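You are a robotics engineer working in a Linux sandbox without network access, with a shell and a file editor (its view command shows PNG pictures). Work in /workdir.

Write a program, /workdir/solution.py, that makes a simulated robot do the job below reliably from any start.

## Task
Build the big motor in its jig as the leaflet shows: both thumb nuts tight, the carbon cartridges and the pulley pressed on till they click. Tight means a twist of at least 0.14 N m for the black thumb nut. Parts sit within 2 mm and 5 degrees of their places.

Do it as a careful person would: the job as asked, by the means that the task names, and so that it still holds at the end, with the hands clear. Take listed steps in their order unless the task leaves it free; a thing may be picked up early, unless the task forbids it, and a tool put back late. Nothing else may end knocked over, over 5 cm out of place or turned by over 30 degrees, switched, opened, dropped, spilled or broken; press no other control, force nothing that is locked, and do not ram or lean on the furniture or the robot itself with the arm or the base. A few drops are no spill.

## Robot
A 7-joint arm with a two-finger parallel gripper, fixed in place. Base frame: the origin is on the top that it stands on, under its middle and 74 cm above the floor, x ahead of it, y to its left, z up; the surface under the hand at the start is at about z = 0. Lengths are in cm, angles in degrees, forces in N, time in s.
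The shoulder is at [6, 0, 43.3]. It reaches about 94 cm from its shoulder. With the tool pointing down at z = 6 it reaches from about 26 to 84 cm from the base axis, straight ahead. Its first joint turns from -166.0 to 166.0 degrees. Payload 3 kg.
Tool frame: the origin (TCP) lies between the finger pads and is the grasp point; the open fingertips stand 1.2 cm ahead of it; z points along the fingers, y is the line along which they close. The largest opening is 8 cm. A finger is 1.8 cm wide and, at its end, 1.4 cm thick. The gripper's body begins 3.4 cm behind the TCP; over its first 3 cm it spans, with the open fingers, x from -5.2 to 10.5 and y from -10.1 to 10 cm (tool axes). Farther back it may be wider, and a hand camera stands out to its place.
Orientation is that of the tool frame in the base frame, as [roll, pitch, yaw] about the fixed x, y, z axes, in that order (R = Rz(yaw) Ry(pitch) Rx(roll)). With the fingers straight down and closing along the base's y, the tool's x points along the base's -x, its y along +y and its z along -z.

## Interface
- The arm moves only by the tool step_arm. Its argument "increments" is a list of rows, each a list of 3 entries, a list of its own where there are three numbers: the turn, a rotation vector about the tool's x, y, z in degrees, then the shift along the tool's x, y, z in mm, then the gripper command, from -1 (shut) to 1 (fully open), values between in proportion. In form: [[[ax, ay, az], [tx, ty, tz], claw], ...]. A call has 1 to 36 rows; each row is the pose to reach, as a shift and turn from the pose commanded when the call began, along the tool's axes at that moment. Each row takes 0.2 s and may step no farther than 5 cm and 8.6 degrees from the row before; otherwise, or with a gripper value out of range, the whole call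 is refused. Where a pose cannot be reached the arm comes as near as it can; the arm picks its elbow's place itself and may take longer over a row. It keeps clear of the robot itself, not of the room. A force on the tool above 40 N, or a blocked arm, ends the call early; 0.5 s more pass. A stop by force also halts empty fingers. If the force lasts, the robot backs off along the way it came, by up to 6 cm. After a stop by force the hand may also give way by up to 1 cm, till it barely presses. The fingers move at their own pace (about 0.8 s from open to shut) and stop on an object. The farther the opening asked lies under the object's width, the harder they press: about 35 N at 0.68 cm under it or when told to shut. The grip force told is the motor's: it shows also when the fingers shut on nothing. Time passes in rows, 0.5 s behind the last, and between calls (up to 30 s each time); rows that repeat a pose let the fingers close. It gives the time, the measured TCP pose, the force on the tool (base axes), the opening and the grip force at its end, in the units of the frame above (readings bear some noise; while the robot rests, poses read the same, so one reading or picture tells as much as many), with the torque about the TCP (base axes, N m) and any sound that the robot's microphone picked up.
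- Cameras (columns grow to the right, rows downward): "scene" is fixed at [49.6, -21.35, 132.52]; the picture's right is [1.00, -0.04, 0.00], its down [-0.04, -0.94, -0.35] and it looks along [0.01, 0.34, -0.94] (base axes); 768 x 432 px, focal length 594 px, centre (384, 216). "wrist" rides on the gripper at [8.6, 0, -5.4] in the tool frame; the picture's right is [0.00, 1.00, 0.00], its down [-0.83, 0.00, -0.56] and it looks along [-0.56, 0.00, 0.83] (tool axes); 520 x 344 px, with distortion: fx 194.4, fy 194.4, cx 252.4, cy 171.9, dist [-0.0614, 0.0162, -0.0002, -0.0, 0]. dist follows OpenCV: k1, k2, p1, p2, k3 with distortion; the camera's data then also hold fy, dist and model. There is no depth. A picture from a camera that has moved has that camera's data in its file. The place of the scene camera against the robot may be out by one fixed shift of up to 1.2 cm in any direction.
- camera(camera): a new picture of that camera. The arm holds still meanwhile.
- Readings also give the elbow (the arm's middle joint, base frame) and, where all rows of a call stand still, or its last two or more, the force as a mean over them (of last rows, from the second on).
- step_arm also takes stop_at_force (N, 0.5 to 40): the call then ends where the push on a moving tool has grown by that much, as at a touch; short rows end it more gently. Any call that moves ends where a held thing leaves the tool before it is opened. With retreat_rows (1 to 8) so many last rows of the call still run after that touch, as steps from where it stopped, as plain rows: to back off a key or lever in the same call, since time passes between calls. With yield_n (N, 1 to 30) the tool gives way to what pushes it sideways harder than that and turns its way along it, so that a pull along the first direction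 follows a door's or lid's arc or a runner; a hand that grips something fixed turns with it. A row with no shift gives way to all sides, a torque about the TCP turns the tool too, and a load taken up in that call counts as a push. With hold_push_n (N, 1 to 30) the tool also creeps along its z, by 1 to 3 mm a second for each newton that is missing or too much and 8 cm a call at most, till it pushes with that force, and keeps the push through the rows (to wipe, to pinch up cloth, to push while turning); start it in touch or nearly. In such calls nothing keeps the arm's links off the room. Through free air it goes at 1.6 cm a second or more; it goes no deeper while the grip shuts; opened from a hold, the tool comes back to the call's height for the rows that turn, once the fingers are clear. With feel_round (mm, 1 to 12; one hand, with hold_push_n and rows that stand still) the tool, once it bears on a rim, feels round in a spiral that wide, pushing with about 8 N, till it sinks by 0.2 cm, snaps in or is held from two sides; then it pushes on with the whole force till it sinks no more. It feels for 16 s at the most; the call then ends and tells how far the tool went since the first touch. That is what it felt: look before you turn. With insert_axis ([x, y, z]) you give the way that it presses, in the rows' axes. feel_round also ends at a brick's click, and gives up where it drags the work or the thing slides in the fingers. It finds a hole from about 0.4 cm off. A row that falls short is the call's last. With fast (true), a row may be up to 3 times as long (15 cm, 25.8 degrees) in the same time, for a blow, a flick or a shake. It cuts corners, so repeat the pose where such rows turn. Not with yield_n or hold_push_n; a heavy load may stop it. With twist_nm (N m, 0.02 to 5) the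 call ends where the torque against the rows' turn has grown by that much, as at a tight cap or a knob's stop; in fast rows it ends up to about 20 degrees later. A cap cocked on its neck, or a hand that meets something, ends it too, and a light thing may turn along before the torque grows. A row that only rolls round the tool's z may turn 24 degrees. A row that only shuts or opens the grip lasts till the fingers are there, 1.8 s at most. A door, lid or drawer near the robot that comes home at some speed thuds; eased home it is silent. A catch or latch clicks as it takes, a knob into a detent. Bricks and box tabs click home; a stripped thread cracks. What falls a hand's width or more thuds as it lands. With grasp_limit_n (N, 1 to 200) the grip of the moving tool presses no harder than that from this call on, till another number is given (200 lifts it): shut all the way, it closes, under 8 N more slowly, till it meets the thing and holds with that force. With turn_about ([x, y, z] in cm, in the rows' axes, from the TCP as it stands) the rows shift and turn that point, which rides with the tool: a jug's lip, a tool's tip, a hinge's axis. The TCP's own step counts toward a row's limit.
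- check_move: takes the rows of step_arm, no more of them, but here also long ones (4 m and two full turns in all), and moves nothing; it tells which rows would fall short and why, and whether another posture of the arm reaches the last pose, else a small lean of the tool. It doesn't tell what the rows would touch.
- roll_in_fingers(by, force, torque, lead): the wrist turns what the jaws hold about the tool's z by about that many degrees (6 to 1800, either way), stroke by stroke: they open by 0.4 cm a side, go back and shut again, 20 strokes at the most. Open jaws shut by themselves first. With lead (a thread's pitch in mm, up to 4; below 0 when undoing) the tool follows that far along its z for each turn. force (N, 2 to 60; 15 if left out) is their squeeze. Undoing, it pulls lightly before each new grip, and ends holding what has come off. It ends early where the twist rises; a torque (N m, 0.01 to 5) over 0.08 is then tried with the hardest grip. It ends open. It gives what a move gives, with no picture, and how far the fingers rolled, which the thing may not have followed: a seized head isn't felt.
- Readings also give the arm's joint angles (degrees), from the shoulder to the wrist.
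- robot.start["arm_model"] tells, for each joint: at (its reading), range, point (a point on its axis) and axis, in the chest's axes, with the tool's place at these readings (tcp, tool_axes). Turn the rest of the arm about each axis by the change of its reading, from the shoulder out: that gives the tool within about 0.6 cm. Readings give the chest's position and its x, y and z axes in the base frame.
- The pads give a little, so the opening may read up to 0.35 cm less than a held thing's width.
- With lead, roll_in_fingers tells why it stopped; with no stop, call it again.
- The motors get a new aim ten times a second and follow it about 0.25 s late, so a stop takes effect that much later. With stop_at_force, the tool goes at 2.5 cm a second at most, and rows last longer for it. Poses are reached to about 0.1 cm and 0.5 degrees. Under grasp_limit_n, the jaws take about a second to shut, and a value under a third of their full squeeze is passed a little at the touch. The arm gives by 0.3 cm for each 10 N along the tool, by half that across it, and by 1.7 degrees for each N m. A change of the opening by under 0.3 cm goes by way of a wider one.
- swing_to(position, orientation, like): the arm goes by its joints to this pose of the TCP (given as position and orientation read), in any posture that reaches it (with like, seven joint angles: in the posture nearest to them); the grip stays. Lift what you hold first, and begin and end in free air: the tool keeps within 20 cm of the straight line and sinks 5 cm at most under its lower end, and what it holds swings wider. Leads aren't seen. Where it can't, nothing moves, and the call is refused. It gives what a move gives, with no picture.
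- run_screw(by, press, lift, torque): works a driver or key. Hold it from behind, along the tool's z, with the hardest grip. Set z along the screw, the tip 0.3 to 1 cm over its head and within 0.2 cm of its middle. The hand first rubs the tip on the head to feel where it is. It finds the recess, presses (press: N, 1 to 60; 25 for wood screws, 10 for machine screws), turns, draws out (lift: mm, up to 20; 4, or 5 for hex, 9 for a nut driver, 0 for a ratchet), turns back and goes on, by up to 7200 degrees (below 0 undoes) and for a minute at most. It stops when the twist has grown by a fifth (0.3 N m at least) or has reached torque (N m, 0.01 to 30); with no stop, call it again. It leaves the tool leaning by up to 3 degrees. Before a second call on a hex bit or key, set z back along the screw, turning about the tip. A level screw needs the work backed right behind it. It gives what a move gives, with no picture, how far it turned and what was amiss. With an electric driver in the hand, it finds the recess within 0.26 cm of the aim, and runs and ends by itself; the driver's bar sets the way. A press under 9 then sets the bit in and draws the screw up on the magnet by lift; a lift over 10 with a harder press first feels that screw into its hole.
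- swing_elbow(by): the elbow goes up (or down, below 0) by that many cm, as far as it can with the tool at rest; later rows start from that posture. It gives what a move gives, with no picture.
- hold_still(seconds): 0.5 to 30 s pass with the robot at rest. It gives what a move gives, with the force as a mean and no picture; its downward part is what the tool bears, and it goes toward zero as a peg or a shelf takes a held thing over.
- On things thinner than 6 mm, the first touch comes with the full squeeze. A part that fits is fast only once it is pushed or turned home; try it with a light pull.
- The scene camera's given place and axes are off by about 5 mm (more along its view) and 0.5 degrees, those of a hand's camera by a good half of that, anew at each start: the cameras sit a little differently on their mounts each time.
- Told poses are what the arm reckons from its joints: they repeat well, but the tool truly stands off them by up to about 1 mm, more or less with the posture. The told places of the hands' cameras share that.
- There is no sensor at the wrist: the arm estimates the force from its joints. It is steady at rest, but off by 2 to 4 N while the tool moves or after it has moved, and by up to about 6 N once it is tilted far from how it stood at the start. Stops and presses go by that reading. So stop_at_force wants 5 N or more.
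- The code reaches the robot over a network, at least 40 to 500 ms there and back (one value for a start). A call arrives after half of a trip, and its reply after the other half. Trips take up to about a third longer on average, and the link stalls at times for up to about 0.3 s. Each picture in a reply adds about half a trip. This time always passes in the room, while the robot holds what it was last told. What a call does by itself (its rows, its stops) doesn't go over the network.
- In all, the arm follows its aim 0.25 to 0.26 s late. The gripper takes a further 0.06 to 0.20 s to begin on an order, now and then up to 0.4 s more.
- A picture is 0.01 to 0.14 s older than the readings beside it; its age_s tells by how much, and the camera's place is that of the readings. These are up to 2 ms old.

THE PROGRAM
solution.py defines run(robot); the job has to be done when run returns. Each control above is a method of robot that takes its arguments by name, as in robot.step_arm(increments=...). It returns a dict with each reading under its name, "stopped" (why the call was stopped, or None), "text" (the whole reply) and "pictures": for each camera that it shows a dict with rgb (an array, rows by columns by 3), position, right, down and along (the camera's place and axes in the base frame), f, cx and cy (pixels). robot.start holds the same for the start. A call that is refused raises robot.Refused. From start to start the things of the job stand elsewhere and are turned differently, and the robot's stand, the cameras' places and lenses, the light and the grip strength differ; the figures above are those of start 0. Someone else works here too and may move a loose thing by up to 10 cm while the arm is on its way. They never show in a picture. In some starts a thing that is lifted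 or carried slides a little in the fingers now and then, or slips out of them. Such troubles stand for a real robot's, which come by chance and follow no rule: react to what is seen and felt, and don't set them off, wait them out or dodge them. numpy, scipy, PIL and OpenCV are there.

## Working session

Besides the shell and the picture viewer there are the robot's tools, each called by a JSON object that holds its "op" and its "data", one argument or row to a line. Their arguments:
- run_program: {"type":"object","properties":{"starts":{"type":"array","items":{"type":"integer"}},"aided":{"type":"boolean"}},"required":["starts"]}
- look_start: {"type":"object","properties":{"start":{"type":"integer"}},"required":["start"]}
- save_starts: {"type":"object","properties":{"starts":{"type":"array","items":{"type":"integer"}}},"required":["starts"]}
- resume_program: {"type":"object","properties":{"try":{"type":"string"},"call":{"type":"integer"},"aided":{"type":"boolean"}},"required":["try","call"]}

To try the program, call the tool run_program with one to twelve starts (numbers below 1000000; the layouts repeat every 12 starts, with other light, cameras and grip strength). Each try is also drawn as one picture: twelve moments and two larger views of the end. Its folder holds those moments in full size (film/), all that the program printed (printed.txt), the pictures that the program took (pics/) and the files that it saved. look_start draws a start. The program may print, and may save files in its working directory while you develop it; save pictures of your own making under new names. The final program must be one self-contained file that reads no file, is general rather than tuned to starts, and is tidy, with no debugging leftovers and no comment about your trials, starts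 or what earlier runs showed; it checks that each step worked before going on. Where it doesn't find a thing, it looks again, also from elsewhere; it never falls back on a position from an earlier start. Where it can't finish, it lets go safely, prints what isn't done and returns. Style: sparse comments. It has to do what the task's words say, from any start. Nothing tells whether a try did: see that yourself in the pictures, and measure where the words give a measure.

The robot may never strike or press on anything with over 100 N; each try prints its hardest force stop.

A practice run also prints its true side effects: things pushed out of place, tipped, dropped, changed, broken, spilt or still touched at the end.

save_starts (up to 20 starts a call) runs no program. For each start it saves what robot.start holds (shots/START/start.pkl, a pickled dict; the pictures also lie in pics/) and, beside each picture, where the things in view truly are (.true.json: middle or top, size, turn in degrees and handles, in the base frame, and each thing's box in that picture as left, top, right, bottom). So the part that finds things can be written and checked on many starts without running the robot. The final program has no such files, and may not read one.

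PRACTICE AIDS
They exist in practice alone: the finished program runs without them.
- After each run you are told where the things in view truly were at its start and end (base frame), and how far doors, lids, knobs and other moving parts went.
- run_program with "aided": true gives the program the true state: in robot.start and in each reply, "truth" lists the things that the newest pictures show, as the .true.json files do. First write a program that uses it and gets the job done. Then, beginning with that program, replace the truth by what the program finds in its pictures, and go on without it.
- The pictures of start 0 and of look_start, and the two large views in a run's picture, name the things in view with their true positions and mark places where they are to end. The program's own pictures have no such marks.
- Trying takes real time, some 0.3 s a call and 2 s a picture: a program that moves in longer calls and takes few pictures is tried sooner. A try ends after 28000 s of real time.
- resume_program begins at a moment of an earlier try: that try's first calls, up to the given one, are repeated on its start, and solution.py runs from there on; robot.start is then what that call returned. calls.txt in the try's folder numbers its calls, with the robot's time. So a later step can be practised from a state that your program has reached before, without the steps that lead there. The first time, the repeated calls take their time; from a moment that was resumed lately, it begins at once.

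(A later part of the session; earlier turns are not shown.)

```bash
cd /workdir && ls && wc -l src/*.py solution.py && cat dev/mk.sh dev/final.sh && ls runs | tail -15
```

```text
__pycache__
dev
pics
runs
shots
solution.py
src
start0
   304 src/a_geom.py
   189 src/b_models.py
   190 src/c_view.py
   109 src/d_room.py
   413 src/e_find.py
   322 src/f_arm.py
   260 src/g_plan.py
   671 src/h_build.py
  2544 solution.py
  5002 total
#!/bin/bash
# dev build; optional argument: state file to resume from
cd /workdir; cat src/*.py dev/tail.py > solution.py
[ -n "$1" ] && sed -i "s#^RESUME = None#RESUME = '/workdir/$1'#" solution.py
[ -n "$2" ] && sed -i "s#^LAST = 99#LAST = $2#" solution.py
python3 -m py_compile solution.py && python3 -m pyflakes solution.py 2>/dev/null | head; date
#!/bin/bash
cd /workdir; cat src/*.py | grep -v '#dev$' > solution.py; python3 -m py_compile solution.py && wc -l solution.py; date
027_start86
027_start87
027_start88
027_start89
027_start90
027_start91
027_start92
027_start93
027_start94
027_start95
toy0_3
toy2_0
toy6_1
toy6_4
toy9_2
```

```bash
cd /workdir && cat src/h_build.py | head -520
```

```text
# ---------------------------------------------------------------- keeping track of the parts

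class Lookout:
    SHIFTS = [(-.35, [6]), (0, [3, 6, 9, 12, 15, 19, 24]), (.25, [4, 8, 14, 24]), (.5, [6, 14, 24]), (.75, [6]), (1, [6])]

    def __init__(self, arm):
        self.arm, self.room, self.leads = arm, arm.room, []

    def see(self, point, distance, yaw, pitch):
        """A list with the view of this point, empty if there is no way to get one."""
        if self.arm.wound():
            self.arm.unwind()
        goal = self.arm.vantage(point, distance, yaw, pitch)
        if goal is None:
            return []
        self.arm.opening = 8.
        self.arm.travel(goal, exact=False)
        return [self.arm.look()]

    def find_jig(self):
        arm, room, views = self.arm, self.room, []
        for azimuths in ((-15, 25), (5, -50), (60, 95), (-85, -20)):
            for azimuth in azimuths:
                R = pointing(azimuth, 30)
                eye = arm.kinematics.shoulder * (1, 1, 0) + rot(Z * azimuth) @ (45, 0, 60)
                arm.travel(Pose(eye - R @ arm.lens.p, R), exact=False)
                views.append(arm.look())
            found = find_jig(views)
            if found:
                room.set_jig(found[0])
                room.wood, azimuth = found[1], arm.kinematics.polar(room.jig)[0]
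                close = [view for yaw, pitch, distance in ((150, 25, 19), (100, 0, 17), (50, 30, 20), (0, 5, 17),
                                                           (-50, 25, 17), (-90, 0, 17))
                         for view in self.see(room.jig(Z * 4), distance, azimuth + yaw, pitch)]
                jig = close and calibrate(close, room.jig, arm.lens, room.before(room.fixed[0]))
                if jig:
                    room.set_jig(jig)
                    return close
        raise Trouble("the jig wasn't found")

    def survey(self, turn=0, views=(), afresh=False):
        jig, views = self.room.jig, list(views)
        for x, y in ((-27, -7), (-9, -7), (9, -7), (28, -7), (28, 12), (9, 12), (-9, 12), (-27, 12)):
            views += self.see(jig((x, y, BOARD_TOP)), 24, jig.yaw + 90 + turn, 20)
        if afresh:
            self.room.parts = [k for k in self.room.parts if k.fitted]
        self.notice(views)

    def forget(self, thing, place):
        self.room.parts.remove(thing)
        self.leads.append(place)

    def notice(self, views):
        """Forget the loose parts that these views show to be gone, and search them for any that are missing."""
        finder = Finder(self.room, views)
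        for thing in self.room.loose():
            if finder.nearest(thing.middle):
                finder.single_out(thing)
                if finder.judge(thing).seen > .7 and thing.quality < .12:
                    note(' gone', thing.kind.name, thing.middle, thing.quality, thing.seen)  #dev
                    self.forget(thing, thing.middle)
        if any(map(self.room.lacks, KIT)):
            finder.cover()
            for thing in finder.search():
                note(' found', thing.kind.name, thing.middle, angle(thing.pose.axis, Z), thing.quality)  #dev
                self.leads = [k for k in self.leads if norm((k - thing.middle)[:2]) > 11]

    def follow_leads(self):
        """Look round the places where parts were last seen."""
        while self.leads and any(map(self.room.lacks, KIT)):
            spot = self.leads.pop() * (1, 1, 0) + Z * BOARD_TOP
            azimuth = self.arm.kinematics.polar(Pose(spot))[0]
            self.notice([view for yaw in (70, 0) for view in self.see(spot, 24, azimuth + yaw, 15)])
        self.leads = []

    def find(self, kind):
        self.follow_leads()
        if {k.doubtful for k in self.room.loose(kind)} == {True}:
            self.survey(30)
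        for turn in (-60, 50, -150):
            if not self.room.loose(kind):
                self.survey(turn, afresh=turn == 50)
            if not self.room.loose(kind):
                self.hunt(kind, turn / 3)
        if not self.room.loose(kind):
            raise Lost(f"no {kind.name} was found")
        return min(self.room.loose(kind), key=lambda k: norm(k.middle - self.room.jig.p) + 100 * k.misses)

    def examine(self, thing, views):
        """Correct a part's pose from close views, the last of which has to show it; tells whether it does."""
        self.notice(views[-1:])
        if thing not in self.room.parts:
            return False
        finder, others = Finder(self.room, views), self.room.before(thing)
        finder.single_out(thing)
        self.room.parts.remove(thing)
        best = finder.study(thing)
        pose = refine(thing.shape, best.pose, views[-1:], [.07, .07, .02, .1, .1, 1], others=others, reaches=(2, 1.5, 1.5))
        hits = agreement(thing.shape, pose, views[-1:], others)
        note(' exam', pose.p - thing.pose.p, 'tilt', angle(pose.axis, Z), 'q', best.quality, 'h', best.share, hits.sum() / (len(hits) + 1e-9), len(hits), 'last', pose.p - best.pose.p)  #dev
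        if best.quality < .12 or hits.sum() < .25 * len(hits):
            self.leads.append(thing.middle)
            return False
        thing.pose, thing.hits = pose, best.hits
        self.room.parts.append(thing)
        return True

    def anchor(self, view, *without):
        """The jig as this view shows it."""
        room = self.room
        members = [(k.shape, room.jig.inv() @ k.pose) for k in room.parts if k.fitted and k not in without]
        others = [room.fixed[1], *without] + ([self.arm.load()] if room.held else [])
        return refine(Group([(BELL, Pose())] + members, Z * 6), room.jig, [view], [.08, .08, .04, .05, .05, .3],
                      others=lambda _: others, reaches=(2.5, 2, 1.5))

    def check_grip(self, view):
        """Find how the held part sits in the fingers, allowing for its having slid or swung."""
        tool, load = self.arm.tool, self.arm.load()
        others, (across, closing, _) = self.room.before(load), tool.R.T
        down, colouring = unit(closing * closing[2] - Z), Colouring(view, load, others(view))

        def fit(pose, spread, prior=None):
            return refine(load.shape, pose, [view], spread, tool.R, others, (3, 2, 1.5, 1.5), prior, .12)

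        def merit(pose):
            hits, move = agreement(load.shape, pose, [view], others, .12), pose(load.shape.middle) - load.middle
            slide = move @ down
            doubt = 3 * norm(move - slide * down) ** 2 + max(.1 * min(slide, .3), -.4 * slide) + .01 * pose.gap(load.pose)[1]
            return hits.sum() / (len(hits) + 10) + .8 * colouring.match(pose) - doubt

        poses = [fit(load.pose.moved(k), [.1, .07, .05, .8, 1.5, 2.5], load.pose)
                 for k in (Z * 0, .13 * across, -.13 * across, .1 * closing, -.1 * closing)]
        for slide, swings in self.SHIFTS:
            poses += [fit(load.pose.turned(k * closing, tool(Z * .5)).moved(slide * down), [.1, .05, .15, .6, 3, 1.5])
                      for k in (0, *swings, *np.negative(swings))]
        pose = max(poses, key=merit)
        note(' inhand', merit(pose), colouring.match(pose), (pose(load.shape.middle) - load.middle) @ tool.R, rotvec(pose.R @ load.pose.R.T) @ tool.R, 'w', self.arm.width)  #dev
        self.arm.in_hand = tool.inv() @ pose
        fitted(self.room.held.kind, pose)  #dev

    def shows_in_place(self, thing, view):
        """Whether the view shows a part at its place in the motor."""
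        place, others = self.anchor(view, thing) @ self.room.jig.inv() @ thing.pose, self.room.before(thing)
        poses = [refine(thing.shape, place.moved(Z * k), [view], [.07, .07, .15, 1, 1, 2], others=others) for k in (0, .4, .8)]
        hits = [agreement(thing.shape, k, [view], others) for k in poses]
        shares = [k.sum() / (len(k) + 5) for k in hits]
        note(' verify', len(hits[0]), *[x for p, s in zip(poses, shares) for x in (p.p - place.p, s)], 'q', quality_of(self.room, thing, view))  #dev
        fitted(thing.kind, poses[np.argmax(shares)]); truth_of(self.arm, thing)  #dev
        return len(hits[0]) >= 25 and shares[0] > max(.35, max(shares) - .08) and poses[0].p[2] < place.p[2] + .22

    def confirms(self, thing):
        """Whether a part has stayed in its place."""
        azimuth = self.arm.kinematics.polar(thing.pose)[0]
        others = (view for yaw in (110, -40, 35) for view in self.see(thing.middle, 14, azimuth + yaw, 15))
        return any(self.shows_in_place(thing, k) for k in itertools.chain([self.arm.look()], others))

    def hunt(self, kind, turn=0):
        """Look for a part that may be caught in any way on the motor."""
        spot, azimuth = self.room.jig(Z * 6), self.arm.kinematics.polar(self.room.jig)[0] + turn
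        views = [k for yaw in (160, 90, 20, -60) for k in self.see(spot, 17, azimuth + yaw, 10)]
        self.notice(views)
        thing = Finder(self.room, views).hunt(kind, spot) if self.room.lacks(kind) else None
        note(' hunt', *([thing.middle, angle(thing.pose.axis, Z), thing.quality, thing.share] if thing else []))  #dev
        if thing:
            self.room.parts.append(thing)


# ---------------------------------------------------------------- fitting one part

class Step:
    """`place` is the part's pose in the jig; it begins to engage at height `entry`. It is let go `short` of its place
    by a hand that leans by `lean` at most or, where that can't be done, by any hand `early` short of it."""
    slack = .2

    def __init__(self, name, kind, place, entry, lean, short=0., early=None):
        self.name, self.kind, self.place, self.entry = name, kind, place, entry - place.p[2]
        self.lean, self.short, self.early = lean, short, short if early is None else early

    def site(self, arm, thing, strict):
        goal = (arm.room.jig @ self.place).moved(Z * (self.short if strict else self.early))
        return Site(arm, thing, self.kind.stances(goal, flips=False), self.lean if strict else 66, plays=(.7,), upward=True)

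    def do(self, builder):
        arm, (thing, site, stance) = builder.arm, builder.fetch(self)
        seating = Seating(builder, self, site, stance)
        for _ in range(5):
            seating.align()
            if self.lower(seating):
                break
        else:
            raise Trouble(f"the {self.kind.name} doesn't go in")
        self.push(seating)
        arm.let_go(seating.stance.opening)
        thing.pose, thing.fitted = arm.room.jig @ self.place, True
        self.finish(seating, thing)
        arm.withdraw()
        if not self.worked(seating, thing):
            builder.lookout.forget(thing, thing.middle)
            builder.lookout.hunt(self.kind)
            raise Trouble(f"the {self.kind.name} isn't in its place")

    def lower(self, seating):
        return seating.insert(self.slack)

    def push(self, seating):
        pass

    def finish(self, seating, thing):
        pass

    def worked(self, seating, thing):
        return seating.lookout.confirms(thing)


class PoleStep(Step):
    def lower(self, seating):
        """Land on the outer rim of the slot and rub inward until the piece drops in, by three millimetres."""
        arm, (side, out, _) = seating.arm, seating.goal.R.T
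        arm.settle(seating.tool(.65).moved(.22 * out))
        arm.feel(seating.tool(.05).moved(.22 * out), 6, .1)
        landed, level = seating.height(), arm.tool.p[2]
        for shift in (.1, .03, -.04, -.11, -.18, -.25):
            centre = seating.tool(max(landed - .18, -.1)).moved(shift * out)
            arm.follow([centre.moved(k * side) for k in (0, .15, -.15, 0)], step=.08, hold=1)
            note('  slide', shift, landed, seating.height())  #dev
            if seating.height() < max(landed - .12, .08):
                break
        arm.resync()
        arm.feel(arm.aim.moved(-Z * (seating.height() + .25)), 10, .1)
        note('  drop', level - arm.tool.p[2])  #dev
        return seating.is_down(.3 if level - arm.tool.p[2] > .23 else .12)


class BearingStep(Step):
    slack = .4

    def finish(self, seating, thing):
        seating.press(thing, 1.05, 15)


class ClickStep(Step):
    slack = .65

    def push(self, seating):
        for force in (15, 25) if seating.short < .1 else ():
            if not seating.clicked():
                seating.arm.resync()
                seating.arm.feel(seating.tool(-.8), force, .1)
                note('  push', force, seating.height(), seating.arm.force)  #dev

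    def finish(self, seating, thing):
        for force in (25, 34):
            if not seating.clicked():
                seating.press(thing, 0., force)

    def worked(self, seating, thing):
        return seating.clicked()


class Seating:
    """Brings the held part into its place."""

    def __init__(self, builder, step, site, stance):
        self.arm, self.lookout, self.room, self.step, self.site = builder.arm, builder.lookout, builder.room, step, site
        self.stance, self.jig, self.clicks, self.entered = stance, self.room.jig, self.arm.clicks, False
        self.short, self.offset = stance.pose.p[2] - (self.jig @ step.place).p[2], np.zeros(3)

    @property
    def goal(self):
        return (self.jig @ self.room.jig.inv() @ self.stance.pose).moved(self.offset - Z * self.short)

    def tool(self, height):
        return self.goal.moved(Z * height) @ self.arm.in_hand.inv()

    def height(self):
        return self.arm.load().pose.p[2] - self.goal.p[2]

    def clicked(self):
        return self.arm.clicks > self.clicks

    def sight(self):
        """Find the held part and the motor in one picture, so that the camera's errors cancel."""
        view = self.arm.look()
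        self.lookout.check_grip(view)
        self.jig = self.lookout.anchor(view)
        note(' anchor', (self.jig.p - self.room.jig.p) @ self.arm.tool.R, wrap(self.jig.yaw - self.room.jig.yaw))  #dev
        anchored(self.jig, self.arm)  #dev
        return view

    def follow_shaft(self, view):
        """Until the upper bearing is in, the shaft can lean a little."""
        for shaft in [k for k in self.room.parts if k.fitted and k.kind is ARMATURE]:
            pose, tip = self.jig @ self.room.jig.inv() @ shaft.pose, Z * shaft.shape.height
            others = self.room.before(shaft)(view) + [self.arm.load()]
            seen = refine(shaft.shape, pose, [view], [.04, .04, .03, .5, .5, .1], others=lambda _: others)
            self.offset = (seen(tip) - pose(tip)) * (1, 1, 0)
            note(' shaft', self.offset)  #dev

    def adapt(self):
        """Choose the hand's pose anew if the part has shifted in it."""
        grasp = Grasp(self.arm.in_hand.inv(), self.stance.grasp.hold, self.stance.grasp.overlap)
        shift, turn = grasp.pose.gap(self.stance.grasp.pose)
        if shift > .35 or turn > 5:
            self.site.lean = 70
            self.stance = self.site.stance(grasp)
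            if not self.stance:
                raise Trouble(f"the {self.step.kind.name} has slid in the fingers")
            return True
        return False

    def align(self):
        arm, entry = self.arm, self.step.entry
        top = max(k.pose(k.shape.hull)[:, 2].max() for k in self.room.things() if k.fitted or k.shape is BELL)
        clear = max(top + .9 - self.goal.p[2], entry + .8)
        if not self.entered:
            arm.travel(self.tool(clear))
            view = self.sight()
            if self.adapt():
                arm.travel(self.tool(clear))
                view = self.sight()
        if self.entered or clear > entry + 1.5:
            arm.resync()
            if self.entered:
                arm.go(self.tool(self.height() + .3), step=.5)
            else:
                arm.settle(self.tool(clear))
            arm.reach(self.tool(entry + .8))
            view = self.sight()
        if self.step.kind in (SPACER, BEARING):
            self.follow_shaft(view)
        self.entered = True
        arm.settle(self.tool(entry + .5))
        arm.settle(self.tool(entry + .2))

    def is_down(self, slack):
        self.sight()
        note('  down?', self.height() - self.short, slack)  #dev
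        return self.height() < self.short + slack

    def insert(self, slack):
        """Lower the part; where it catches, rub it round in small circles until it goes on."""
        arm, bottom = self.arm, self.short or -.3
        arm.feel(self.tool(bottom), 7, .2)
        for _ in range(4):
            caught = self.height()
            note('  stop', caught - self.short, arm.force)  #dev
            if caught < self.short + slack:
                break
            for radius, begin in itertools.product((.07, .14, .21), (0, 120, 240)):
                centre = self.tool(caught - .2)
                arm.follow([centre.moved(rot(Z * (begin + k)) @ X * radius) for k in (0, 40, 80, 120)])
                if self.height() < caught - .13:
                    break
            else:
                break
            note('  rubbed', radius, begin)  #dev
            arm.resync()
            arm.feel(arm.aim.moved(Z * (bottom - self.height())), 7, .2)
        return self.is_down(slack)

    def press(self, thing, opening, force):
        """Press on the part's top with the fingertips."""
        arm, top = self.arm, self.goal(Z * thing.shape.height) - self.offset
        goal = upright_hand(arm, top + Z * 1.2, opening, thing)
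        arm.shift(Z * max(0., top[2] + 2.3 - arm.tool.p[2]), step=.5)
        if arm.aim.gap(goal)[1] > 4:
            arm.withdraw()
            arm.fingers(opening + 1)
            arm.travel(goal.moved(Z * 3))
        arm.go(goal.moved(Z * 1.1), step=.5)
        arm.fingers(opening)
        arm.settle(goal.moved(Z * .9))
        arm.feel(goal.moved(-Z * (.2 + force / 30)), force, .1)
        note('  press', arm.tool.p - goal.p, arm.force)  #dev
        arm.shift(Z * .9, step=.5)
        arm.resync()
        arm.fingers(opening + 1)


class Tightening:
    """Runs a thumb nut down its rod in strokes and draws it tight."""
    PITCH, RUN, SWING, STROKE, TWIST = .08, .5, 50., 102., .2

    def __init__(self, name, x):
        self.name, self.x = name, x

    def do(self, builder):
        arm, jig = builder.arm, builder.room.jig
        nut = min((k for k in builder.room.parts if k.fitted and k.kind is NUT),
                  key=lambda k: norm(k.pose.p - jig((self.x, 0, 10))))
        yaw = min((jig.yaw, jig.yaw + 180), key=lambda k: abs(arm.kinematics.polar(Pose(jig.p, pointing(k)))[5] - 45))

        def hand(turn, lift=0.):
            rise = max(0., nut.pose.p[2] - builder.room.jig.p[2] - NUT_SEAT)
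            return Pose(jig((self.x, 0, NUT_SEAT + 1.8 + rise + lift)), pointing(yaw - turn))

        arm.opening = 3.
        arm.travel(hand(0, 3.5))
        jig = builder.lookout.anchor(arm.look())
        arm.go(hand(-self.SWING, 3.5))
        arm.settle(hand(-self.SWING, 1.2))
        arm.reach(hand(-self.SWING))
        arm.settle(hand(-self.SWING))
        for _ in range(18):
            self.spin(arm, yaw)
            nut.pose = nut.pose.moved(-Z * 3 * self.STROKE / 360 * self.PITCH)
            arm.resync(.5)
            arm.go(hand(-self.SWING))
            if nut.pose.p[2] < builder.room.jig.p[2] + NUT_SEAT - .03 and self.draw_tight(arm, hand):
                break
        else:
            raise Trouble("the thumb nut doesn't come tight")
        nut.pose = builder.room.jig @ at(self.x, 0, NUT_SEAT)
        arm.withdraw()

    def spin(self, arm, yaw):
        """Three light strokes; a nut that is down just slips in the fingers."""
        turns, rows = np.linspace(-self.SWING, self.STROKE - self.SWING, 6), []
        for opening, way in ((1.7, turns), (2.7, turns[::-1])) * 3:
            arm.opening = opening
            rows += [arm.row(Pose(arm.aim.p, pointing(yaw - k))) for k in way]
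        reply = arm.read(arm.robot.step_arm(increments=rows, grasp_limit_n=200))
        if reply["stopped"]:
            arm.resync()
            raise Trouble("the fingers met something at the thumb nut")

    def draw_tight(self, arm, hand):
        """One firm stroke. The nut is tight if it stands, prises the pads apart with its corners and resists the twist."""
        def twist(turn):
            arm.go(Pose(arm.aim.p, hand(turn).R), hold=1)
            return arm.reply["ft_torque"][2]

        arm.settle(hand(-self.SWING))
        idle = np.mean([twist(k) for k in (-46, -42, -38, -34)])
        arm.fingers(0, 33.)
        widths, twists, tight = [arm.width], [], False
        for turn in range(-28, 57, 6) if arm.width > 1.5 else ():
            twists.append(twist(turn) - idle)
            widths.append(arm.width)
            tight = arm.width > min(widths) + .04 and np.mean(twists[-3:]) > self.TWIST
            if tight:
                break
        note('  tight', tight, idle, np.array(twists), np.array(widths))  #dev
        arm.fingers(2.7)
        arm.resync(.5)
        if not tight:
            arm.go(hand(-self.SWING))
        return tight


SHAFT_TOP, NUT_SEAT = 12.97, 9.4
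STEPS = [BearingStep("lower bearing", BEARING, at(z=2.9), 3.3, 20, .2),
         PoleStep("blue pole piece", BLUE_POLE, at(z=2.8, yaw=180), 3.3, 15),
         PoleStep("red pole piece", RED_POLE, at(z=2.8), 3.3, 15),
         Step("armature", ARMATURE, at(z=2.05), 5., 50),
         Step("spacer", SPACER, at(z=7.8), SHAFT_TOP, 30, early=4.),
         Step("housing", HOUSING, at(z=2.4), 7.8, 25, 1.45),
         Step("end plate", PLATE, at(z=8.4), ROD_TOP, 25),
         BearingStep("upper bearing", BEARING, at(z=9.4), SHAFT_TOP, 20, .2),
         Step("first thumb nut", NUT, at(-ROD_X, 0, NUT_SEAT + Tightening.RUN), ROD_TOP, 30),
         Step("second thumb nut", NUT, at(ROD_X, 0, NUT_SEAT + Tightening.RUN), ROD_TOP, 30),
         Tightening("first thumb nut tight", -ROD_X),
         Tightening("second thumb nut tight", ROD_X),
         ClickStep("first carbon cartridge", CARTRIDGE, at(0, 2.04, 7.8), 9.4, 30, early=.6),
         ClickStep("second carbon cartridge", CARTRIDGE, at(0, -2.04, 7.8), 9.4, 30, early=.6),
         Step("impeller", IMPELLER, at(z=10.1), SHAFT_TOP, 30, early=1.8),
         ClickStep("pulley", PULLEY, at(z=11.9), SHAFT_TOP, 30, early=.4)]


# ---------------------------------------------------------------- the whole job

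class Builder:
    SIDES = (105, -15, 45, 150, -60, 75)

    def __init__(self, robot):
        self.room = Room()
        self.arm = Arm(robot, self.room)
        self.lookout, self.failures = Lookout(self.arm), 0

    def options(self, thing, step):
        """Where the part could be taken next, the most welcome first, and whether that is its place in the motor."""
        arm, upright = self.arm, [k for k in thing.kind.stands if k[2, 2] > .9]
        yield step.site(arm, thing, True), True
        for rest in upright if thing.moves < 4 else []:
            yield from ((k, False) for k in stages(arm, thing, rest))
        yield step.site(arm, thing, False), True
        others = [k for k in thing.kind.rests if not any(np.allclose(k, stand) for stand in thing.kind.stands)]
        for rest in thing.kind.stands[len(upright):] + [k for k in others[::-1] if k[2, 2] < .9]:
            yield from ((k, False) for k in stages(arm, thing, rest))

    def plan(self, thing, step):
        here = Site(self.arm, thing, thing.kind.stances(thing.pose))
        for site, final in self.options(thing, step):
            stances = choose(here, site)
            if stances:
                note(' plan', final, 'w', stances[0].grasp.hold.width, 'ov', stances[0].grasp.overlap, *[x for k in stances for x in ('lean', angle(k.tool.axis, -Z) * np.sign(k.tool.R[2, 0]), k.cost)], stances[1].pose.p)  #dev
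                return *stances, site, final
        return None

    def drag(self, thing):
        """Press lightly on a part that the fingers can't get round, and draw it to where there is more room."""
        arm, plan = self.arm, way_out(self.arm, thing)
        if not plan:
            raise Trouble(f"the {thing.kind.name} can't be gripped where it is")
        tool, shift = plan
        note(' drag', tool.p, tool.axis, shift)  #dev
        arm.opening = 0.
        arm.travel(tool.moved(Z * 2.5))
        arm.feel(tool.moved(Z * max(-1.2, self.room.floor(thing.middle) + 1.5 - tool.p[2])), 5, .15)
        begin = arm.tool.p
        arm.shift(-Z * .12)
        arm.feel(arm.aim.moved(shift), 15, .3)
        thing.pose = thing.pose.moved((arm.tool.p - begin) * (1, 1, 0))
        note(' dragged', begin - tool.p, arm.tool.p - begin, arm.force)  #dev
        arm.withdraw()

    def hover(self, thing, stance):
        """Where the hand waits before it goes in."""
```

```bash
cd /workdir && sed -n 520,700p src/h_build.py
```

```text
        """Where the hand waits before it goes in."""
        rise = max(2.5, thing.pose(thing.shape.hull)[:, 2].max() - stance.tool.p[2] + 2)
        return stance.tool.moved(stance.way * min(rise / stance.way[2], max(rise, 6.5)))

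    def size_up(self, thing):
        """Close views of a part: one if it plainly stands upright, else from several sides. None if it is gone."""
        azimuth, views = self.arm.kinematics.polar(thing.pose)[0], []
        for count, pitch in enumerate((15, -10, -10)):
            view = self.lookout.see(thing.middle, 16, azimuth + self.SIDES[(self.failures + count) % 6], pitch)
            if view and all(view[0].camera.gap(k.camera)[0] > 3 for k in views):
                views += view
                if not self.lookout.examine(thing, views):
                    return None
                if thing.share > (.45 if count else .5) and thing.kind.lies(thing.pose) and not self.room.raises(thing):
                    if count or abs(thing.pose.axis[2]) > .99 and not self.failures:
                        break
        return views

    def approach(self, thing, step):
        """Look at the part from the side and from where the hand waits; gives the plan, or None to try again."""
        arm, views = self.arm, self.size_up(thing)
        for _ in range(0 if views is None else 3):
            plan = self.plan(thing, step)
            if not plan:
                if thing.misses:
                    self.drag(thing)
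                return None
            begin, end, site, final = plan
            arm.opening = min(8., begin.opening + 1.5 * (begin.way[2] > .9))
            arm.travel(self.hover(thing, begin))
            if not self.lookout.examine(thing, views + [arm.look()]):
                return None
            planned, begin.pose = begin.pose, thing.kind.nearest(thing.pose, begin.pose)
            if planned.gap(begin.pose)[0] < .35 and planned.gap(begin.pose)[1] < 6:
                return plan
        return None

    def pick(self, thing, stance):
        arm, width = self.arm, stance.grasp.hold.width
        thing.pose, arm.opening = stance.pose, stance.opening
        hover = self.hover(thing, stance)
        arm.go(hover, hold=2)
        try:
            arm.reach(stance.tool)
            if abs(arm.tool.p - stance.tool.p).max() > .1:
                arm.settle(stance.tool)
            arm.fingers(0, thing.kind.squeeze)
            note(' grip', arm.tool.p - stance.tool.p, arm.width, width, arm.force)  #dev
            if not width - .45 < arm.width < width + .3:
                raise Trouble(f"the fingers missed the {thing.kind.name}")
        except Trouble:
            arm.fingers(stance.opening)
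            arm.go(hover, step=1.)
            raise
        arm.take(thing)
        arm.carry(arm.aim.moved(hover.p - stance.tool.p), step=1.5)

    def put_down(self, stance, site):
        arm, thing = self.arm, self.room.held
        above = stance.way * min(3 / stance.way[2], 6.5)
        arm.travel(stance.pose.moved(above) @ arm.in_hand.inv())
        self.lookout.check_grip(arm.look())
        grasp = Grasp(arm.in_hand.inv(), stance.grasp.hold, stance.grasp.overlap)
        if grasp.pose.gap(stance.grasp.pose)[1] > 5:
            stance = site.stance(grasp) or Stance(stance.tool @ arm.in_hand, grasp, stance.opening, stance.way, 0)
            above = stance.way * min(3 / stance.way[2], 6.5)
            arm.travel(stance.pose.moved(above) @ arm.in_hand.inv())
        goal = stance.pose @ arm.in_hand.inv()
        arm.go(goal.moved(.25 * above), step=1.)
        arm.feel(goal.moved(-Z * .5), 5, .1)
        note(' put', arm.tool.p - goal.p, arm.force)  #dev
        arm.resync()
        thing.pose, thing.moves = arm.load().pose, thing.moves + 1
        arm.let_go(stance.opening)
        arm.shift(self.hover(thing, stance).p - stance.tool.p, step=1.)

    def fetch(self, step):
        """Take the part in a grip that suits its place, putting it down on the way where that is needed."""
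        thing = None
        for _ in range(12):
            if thing not in self.room.parts or thing.doubtful:
                thing = self.lookout.find(step.kind)
            try:
                plan = self.approach(thing, step)
                if plan:
                    begin, end, site, final = plan
                    self.pick(thing, begin)
                    self.failures = 0
                    if final:
                        return thing, site, end
                    self.put_down(end, site)
                    continue
            except Trouble:
                self.failures, thing.misses = self.failures + 1, thing.misses + 1
                raise
            self.failures, thing.misses = self.failures + 1, thing.misses + 1
        raise Trouble(f"the {step.kind.name} couldn't be picked up")

    def recover(self):
        """Get the hand empty and clear after something went wrong."""
        arm, thing, self.room.held = self.arm, self.room.held, None
        arm.resync()
        arm.go(arm.aim, hold=4)
        if thing and arm.width < arm.held_width / 2:
            self.lookout.forget(thing, arm.tool.p)
        else:
            self.room.held = thing
        arm.withdraw()
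        if self.room.held:
            grasp = Grasp(arm.in_hand.inv(), Hold(0, 1, arm.width + .1), 1.)
            for site in (site for rest in thing.kind.stands for site in stages(arm, thing, rest)):
                stance = site.stance(grasp)
                if stance:
                    return self.put_down(stance, site)
            spot = free_spots(arm, thing)[0]
            pose = thing.kind.resting(arm.load().pose.R, spot[:2], self.room.floor(spot))
            self.put_down(Stance(pose, grasp, min(8., arm.width + 1.2), Z, 0), Site(arm, thing, [pose]))

    def make_safe(self):
        for _ in range(3):
            try:
                return self.recover()
            except Exception as trouble:
                note('TROUBLE clearing', repr(trouble), '' if isinstance(trouble, Trouble) else traceback.format_exc()[-700:])  #dev
                print(f"While clearing the hand: {trouble}.")

    def attempt(self, step):
        for _ in range(8):
            try:
                mark(self, step)  #dev
                step.do(self)
                return True
            except Exception as trouble:
                print(f"{step.name}: {trouble}.")
                if not isinstance(trouble, Trouble): note('CRASH', traceback.format_exc()[-900:])  #dev
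                note('TROUBLE', trouble, self.arm.reply['t'], tail(self.arm.reply), self.arm.reply['joint angles'])  #dev
                self.make_safe()
                if isinstance(trouble, Lost):
                    break
        return False


def run(robot):
    builder, to_do = Builder(robot), list(STEPS)
    try:
        builder.lookout.survey(views=builder.lookout.find_jig())
        while to_do and builder.attempt(to_do[0]):
            to_do.pop(0)
    except (Trouble, robot.Refused) as trouble:
        print(f"Stopped: {trouble}.")
        builder.make_safe()
    print("Not done: " + ", ".join(k.name for k in to_do) if to_do else "The motor is built.")
```

```bash
cd /workdir && cat src/f_arm.py
```

```text
# ---------------------------------------------------------------- the arm

DOWN = np.diag([-1., 1., -1.])
CEILING, SWING_HEIGHT = 14.8, 36.


def pointing(yaw, pitch=0.):
    """Tool axes, fingers down. The camera looks toward `yaw`; a positive pitch raises the camera's side."""
    return rot(Z * yaw) @ DOWN @ rot(Y * pitch)


def floats(v):
    return [float(k) for k in v]


class Trouble(Exception):
    pass


class Lost(Trouble):
    pass


class Kinematics:
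    REST = np.array([0., 10., 0., 110., 0., 60., -45.])
    ELBOW = (30., 170.)

    def __init__(self, start):
        model, chest = start["arm_model"], np.array(start["chest position"])
        self.zero, self.range = np.array(model["at"]), np.array(model["range"])
        self.points, self.axes = np.array(model["point"]) + chest, unit(model["axis"])
        self.tool = Pose(model["tcp"] + chest, Rotation.from_euler("xyz", start["orientation"], True).as_matrix())
        self.shoulder, self.solved = self.points[1], {}
        self.longest, self.shortest = (norm(self.forward(np.r_[self.REST[:3], k, self.REST[4:]])[1][5] - self.shoulder)
                                       for k in self.ELBOW)
        wrist = self.tool.local(self.points[5])
        self.wrist_back, self.wrist_side = -wrist[2], norm(wrist[:2])

    def forward(self, q):
        R, p, points, axes = np.eye(3), np.zeros(3), np.zeros((7, 3)), np.zeros((7, 3))
        for k in range(7):
            points[k], axes[k] = R @ self.points[k] + p, R @ self.axes[k]
            turn = rot(axes[k] * (q[k] - self.zero[k]))
            R, p = turn @ R, points[k] + turn @ (p - points[k])
        return Pose(p, R) @ self.tool, points, axes

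    def slack(self, p, axis):
        """How much farther the arm could stretch or fold with the tool at p."""
        arm = p - self.wrist_back * axis - self.shoulder
        along = np.sum(arm * axis, -1)
        span = np.hypot(along, np.sqrt(np.sum(arm * arm, -1) - along ** 2) - self.wrist_side)
        return np.minimum(self.longest - span, span - self.shortest)

    def eased(self, pose):
        """The pose, leant just enough that the arm has slack."""
        side = unit(np.cross(Z, pose.p - self.shoulder)) * (1 if norm(pose.p - self.shoulder) < 60 else -1)
        leant = (pose.turned(side * k) for k in range(0, 50, 2))
        return next((k for k in leant if self.slack(k.p, k.axis) > 0), pose)

    def polar(self, pose):
        """Azimuth and radius about the shoulder, height, lean, and the twist within the last joint's span."""
        out = pose.p - self.shoulder
        R = rot(Z * -heading(out)) @ pose.R
        lean = turn_onto(-Z, R[:, 2])
        twist = wrap(heading(-(lean.T @ R)[:, 0]) - 45) + 45
        return np.array([heading(out), norm(out[:2]), pose.p[2], *rotvec(lean)[:2], twist])

    def from_polar(self, v):
        turn = rot(Z * v[0])
        return Pose(self.shoulder * (1, 1, 0) + turn @ (v[1], 0, v[2]), turn @ rot((*v[3:5], 0)) @ pointing(v[5]))

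    def solve(self, goal, margin=6.):
        key = (*np.round(goal.p), *np.round(goal.R[:, 1:] * 25).flat)
        if key not in self.solved:
            self.solved[key] = self.descend(goal, margin) if self.slack(goal.p, goal.axis) > 0 else None
        return self.solved[key]

    def descend(self, goal, margin):
        azimuth, *_, twist = self.polar(goal)
        q, ease = self.REST + [azimuth, 0, 0, 0, 0, 0, 45 - twist], np.array([1, 1, .5, 1, 1, 1, 1])
        lo, hi = self.range[:, 0] + margin, self.range[:, 1] - margin
        lo[3], hi[3] = self.ELBOW
        for _ in range(30):
            q = np.clip(q, lo, hi)
            pose, points, axes = self.forward(q)
            error = np.r_[goal.p - pose.p, 20 * np.radians(rotvec(goal.R @ pose.R.T))]
            if norm(error) < .1:
                return q
            J = np.vstack([np.cross(axes, pose.p - points).T, 20 * axes.T]) * ease
            for _ in range(2):
                step = J.T @ np.linalg.solve(J @ J.T + (1 + .5 * norm(error)) * np.eye(6), error)
                J = J * ~(((q <= lo) & (step < 0)) | ((q >= hi) & (step > 0)))
            step = np.degrees(step) * ease
            if np.abs(step).max() < .02:
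                break
            q = q + step * min(1, 25 / np.abs(step).max())
        return None


class Arm:
    def __init__(self, robot, room):
        self.robot, self.room, self.kinematics = robot, room, Kinematics(robot.start)
        self.clicks, self.in_hand, self.held_width = 0, None, 0.
        self.read(robot.start)
        self.aim, self.opening, self.squeeze = self.tool, self.width, 15.
        camera = robot.start["pictures"]["wrist"]
        axes = Rotation.from_matrix(np.column_stack([camera[k] for k in ("right", "down", "along")])).as_matrix()
        self.lens = self.tool.inv() @ Pose(camera["position"], axes)

    def read(self, reply):
        self.reply = reply
        self.tool = Pose(reply["position"], Rotation.from_euler("xyz", reply["orientation"], True).as_matrix())
        self.width, self.force = reply["grip_width"], np.array(reply["wrist_force"])
        self.clicks += any(k in str(reply.get("heard")) for k in ("snap", "click"))
        return reply

    def row(self, pose):
        step = self.aim.inv() @ pose
        return [floats(rotvec(step.R)), floats(step.p * 10), float(np.clip(self.opening / 4 - 1, -1, 1))]

    def rows(self, poses, step=4., turn=8.):
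        path, last = [], self.aim
        for pose in poses:
            far, round_ = last.gap(pose)
            rolls = far < 1e-3 and angle(last.axis, pose.axis) < .01
            n = max(1, int(np.ceil(max(far / step, round_ / (turn * (2.5 if rolls else 1))) - 1e-6)))
            path += [last.toward(pose, (k + 1) / n) for k in range(n)]
            last = pose
        return path

    def follow(self, poses, step=4., turn=8., hold=0, **options):
        """Go through the poses in rows; tells why the arm stopped short, or None."""
        path = self.rows(poses, step, turn) + [poses[-1]] * hold
        for k in range(0, len(path), 36):
            rows, begin = path[k:k + 36], self.aim
            reply = self.read(self.robot.step_arm(increments=[self.row(p) for p in rows],
                                                  grasp_limit_n=self.squeeze, **options))
            short = "out of reach" in reply["text"] and "out of reach"
            self.aim, way = rows[-1], rows[-1].p - begin.p
            if "row's line" in reply["text"] and len(poses) == 1 and norm(way) > 1e-3:
                self.aim = begin.toward(rows[-1], (self.tool.p - begin.p) @ way / (way @ way))
            elif reply["stopped"] or short or "commanded pose" in reply["text"] or "hold_push_n" in options:
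                self.aim = self.tool
            if self.room.held and not self.opening and (self.width < self.held_width / 2 or "left the" in str(reply["stopped"])):
                raise Trouble(f"the {self.room.held.kind.name} slipped out of the fingers")
            if reply["stopped"] or short:
                return reply["stopped"] or short
        return None

    def go(self, pose, **options):
        return self.follow([pose], **options)

    def shift(self, by, **options):
        return self.go(self.aim.moved(by), **options)

    def fingers(self, opening, squeeze=None):
        self.opening, self.squeeze = opening, squeeze or self.squeeze
        self.go(self.aim, hold=0 if opening else 2)

    def feel(self, pose, force, step):
        """Go toward the pose until the push has grown by this force."""
        return self.go(pose, step=step, stop_at_force=force)

    def reach(self, pose):
        """Go to a pose near things, stopping at a touch."""
        for _ in range(2):
            self.go(pose, step=.5, stop_at_force=8, hold=1)
            if norm(self.tool.p - pose.p) < .3:
                return
            self.resync()
        raise Trouble("the hand met something on its way")

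    def settle(self, pose):
        for _ in range(3):
            stop = self.go(pose, step=.5, hold=1, stop_at_force=12)
            error = self.tool.p - pose.p
            if stop or norm(error * (1, 1, .35)) < .04:
                return
            self.aim = self.aim.moved(.8 * error)

    def carry(self, pose, **options):
        stop = self.go(pose, **options)
        if stop:
            raise Trouble(f"the arm was stopped ({stop})")

    def take(self, thing):
        self.room.held, self.in_hand, self.held_width = thing, self.tool.inv() @ thing.pose, self.width
        thing.misses = 0

    def load(self):
        return Thing(self.room.held.shape, self.tool @ self.in_hand)

    def let_go(self, opening):
        self.room.held = None
        self.fingers(opening)
        self.go(self.aim)

    def withdraw(self):
        """Rise clear of everything, and open the fingers if they are empty."""
        high = self.overhead(self.aim)
        self.shift(Z * min(2.5, high.p[2] - self.aim.p[2]), step=1.)
        self.follow(self.shaft(self.aim, high) + [high])
        if not self.room.held:
            self.opening = 8.
        self.go(self.aim, hold=1)

    def look(self):
        picture = self.robot.camera(camera="wrist")["pictures"]["wrist"]
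        return View(picture, self.tool, self.width, self.lens)

    def overhead(self, pose, ceiling=CEILING):
        """The pose, raised until the hand and what it holds are above everything."""
        corners = [finger_corners(8), BODY_CORNERS] + ([self.in_hand(self.room.held.shape.hull)] if self.room.held else [])
        raised = pose
        for _ in range(2):
            rise = max(0., ceiling - raised(np.vstack(corners))[:, 2].min())
            raised = self.kinematics.eased(Pose(raised.p + Z * rise, pose.R))
        return raised

    def shaft(self, low, high):
        """The way straight up between two poses, without them."""
        shares = np.arange(2, high.p[2] - low.p[2] - 1, 2) / max(high.p[2] - low.p[2], 1)
        path = [self.kinematics.eased(Pose(low.p + k * (high.p - low.p), low.R)) for k in shares]
        return path if low.gap(high)[1] > .1 else []

    def arch(self, begin, end):
        a, b = self.kinematics.polar(begin), self.kinematics.polar(end)
        sweep = np.radians(abs(b[0] - a[0])) * max(a[1], b[1])
        length, turn = np.hypot(sweep, norm(b[1:3] - a[1:3])), abs(b[0] - a[0] + b[5] - a[5]) + norm(b[3:5] - a[3:5])
        n = int(max(length / 4, turn / 7.5)) + 1
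        bulge = min(max(0., 32 - (a[1] + b[1]) / 2), sweep / 2)
        return [self.kinematics.from_polar(a + s * (b - a) + np.eye(6)[1] * bulge * 4 * s * (1 - s))
                for s in np.arange(1, n + 1) / n]

    def leeway(self, path):
        middle = np.mean([k.p for k in path], 0)
        obstacles = Obstacles(self.room, middle, 20 + max(norm(k.p - middle) for k in path))
        width, held = max(self.width, self.opening), self.room.held
        gaps = [min(obstacles.ground(k, width), *obstacles.gaps(k, width)) for k in path]
        if held:
            poses = [k @ self.in_hand for k in path]
            corners = [k(held.shape.hull) for k in poses]
            gaps = np.min([gaps, [obstacles.room_for(held.shape, k) for k in poses],
                           [(k[:, 2] - self.room.floor(k, 1)).min() for k in corners]], 0)
        return np.array(gaps)

    def route(self, goal):
        direct = [self.kinematics.eased(k) for k in self.arch(self.aim, goal)]
        if self.aim.gap(goal)[0] < 15 and self.leeway(self.rows(direct, 1, 4)).min() > 1.7:
            return direct
        for ceiling in (CEILING, CEILING + 6, CEILING + 14):
            begin, end = self.overhead(self.aim, ceiling), self.overhead(goal, ceiling)
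            above = [self.overhead(k, ceiling) for k in self.arch(begin, end)]
            if self.leeway(above).min() > 1:
                break
        return (self.shaft(self.aim, begin) + [begin] * (begin.gap(self.aim)[0] > .05) + above
                + self.shaft(goal, end)[::-1] + [goal] * (end.gap(goal)[0] > 0))

    def travel(self, goal, exact=True):
        for again in range(3):
            if again == 2 or self.wound() and (again or not self.room.held):
                self.unwind()
            stop = self.follow(self.route(goal), step=4.8, turn=8.4, hold=1)
            shift, turn = self.tool.gap(goal)
            if stop and stop != "out of reach":
                break
            if shift < .7 and turn < 3:
                return self.resync(.5)
            note('  short', shift, turn, tail(self.reply), self.reply['joint angles'])  #dev
            self.resync()
            if not exact and shift < 8:
                return self.go(self.aim, hold=1)
        raise Trouble(f"the arm didn't get there ({stop or 'it fell short'})")

    def wound(self):
        return bool((np.abs(self.reply["joint angles"])[[2, 4]] > (72, 115)).any())

    def unwind(self):
        """Rise high, at last in an arc about the shoulder, and swing the joints back into their usual posture."""
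        kinematics, opening = self.kinematics, self.opening
        joints = np.array(self.reply["joint angles"])  #dev
        self.withdraw()
        self.opening = opening
        self.resync()
        side, path = unit(np.cross(self.tool.p - kinematics.shoulder, Z)), [self.tool]
        while path[-1].p[2] < SWING_HEIGHT:
            path.append(path[-1].turned(4 * side, kinematics.shoulder))
        self.follow(path, hold=1)
        goal = kinematics.from_polar([kinematics.polar(self.tool)[0], 44, SWING_HEIGHT, 0, 0, 45])
        if self.tool.p[2] > SWING_HEIGHT - 6:
            with contextlib.suppress(self.robot.Refused):
                angles = Rotation.from_matrix(goal.R).as_euler("xyz", True)
                self.read(self.robot.swing_to(position=floats(goal.p), orientation=floats(angles),
                                              like=floats(kinematics.descend(goal, 6))))
        note('  swung', joints, self.reply['joint angles'], self.tool.gap(goal), tail(self.reply))  #dev
        self.resync()

    def resync(self, share=1.):
        """Rows count from the commanded pose, which isn't told: in free air it is near the measured one."""
        self.aim = self.aim.toward(self.tool, share)

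    def vantage(self, target, distance, yaw, pitch):
        """A free and reachable pose, as near to the wish as can be, from which the camera sees the target."""
        obstacles = Obstacles(self.room, target, 45)
        changes = itertools.product((0, 20, -20, 45, -45, 70, -70, 100, -100, 140, -140, 180), (0, 12, -15, -30, -45, -60),
                                    (0, 3, 6, 10))
        for turn, tip, back in sorted(changes, key=lambda k: abs(k[0]) / 25 + abs(k[1]) / 12 + k[2] / 3):
            R = pointing(yaw + turn, pitch + tip)
            pose = Pose(target - R @ (self.lens.p + (distance + back) * self.lens.axis), R)
            if (self.kinematics.slack(pose.p, pose.axis) > 3 and obstacles.ground(pose, 8) > 1.7
                    and min(obstacles.gaps(pose, 8, Z * np.arange(0, 10, 2)[:, None])) > 1.5
                    and not STAND.hides(target[None], pose(self.lens.p), .5)[0]
                    and self.kinematics.solve(pose) is not None and self.reaches(pose)):
                return pose
        return None

    def reaches(self, pose):
        path = self.arch(self.aim, self.overhead(pose))
        rows = path[::-1][::max(4, len(path) // 8)][::-1] + [pose]
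        return "fall short" not in self.robot.check_move(increments=[self.row(k) for k in rows])["text"]
```

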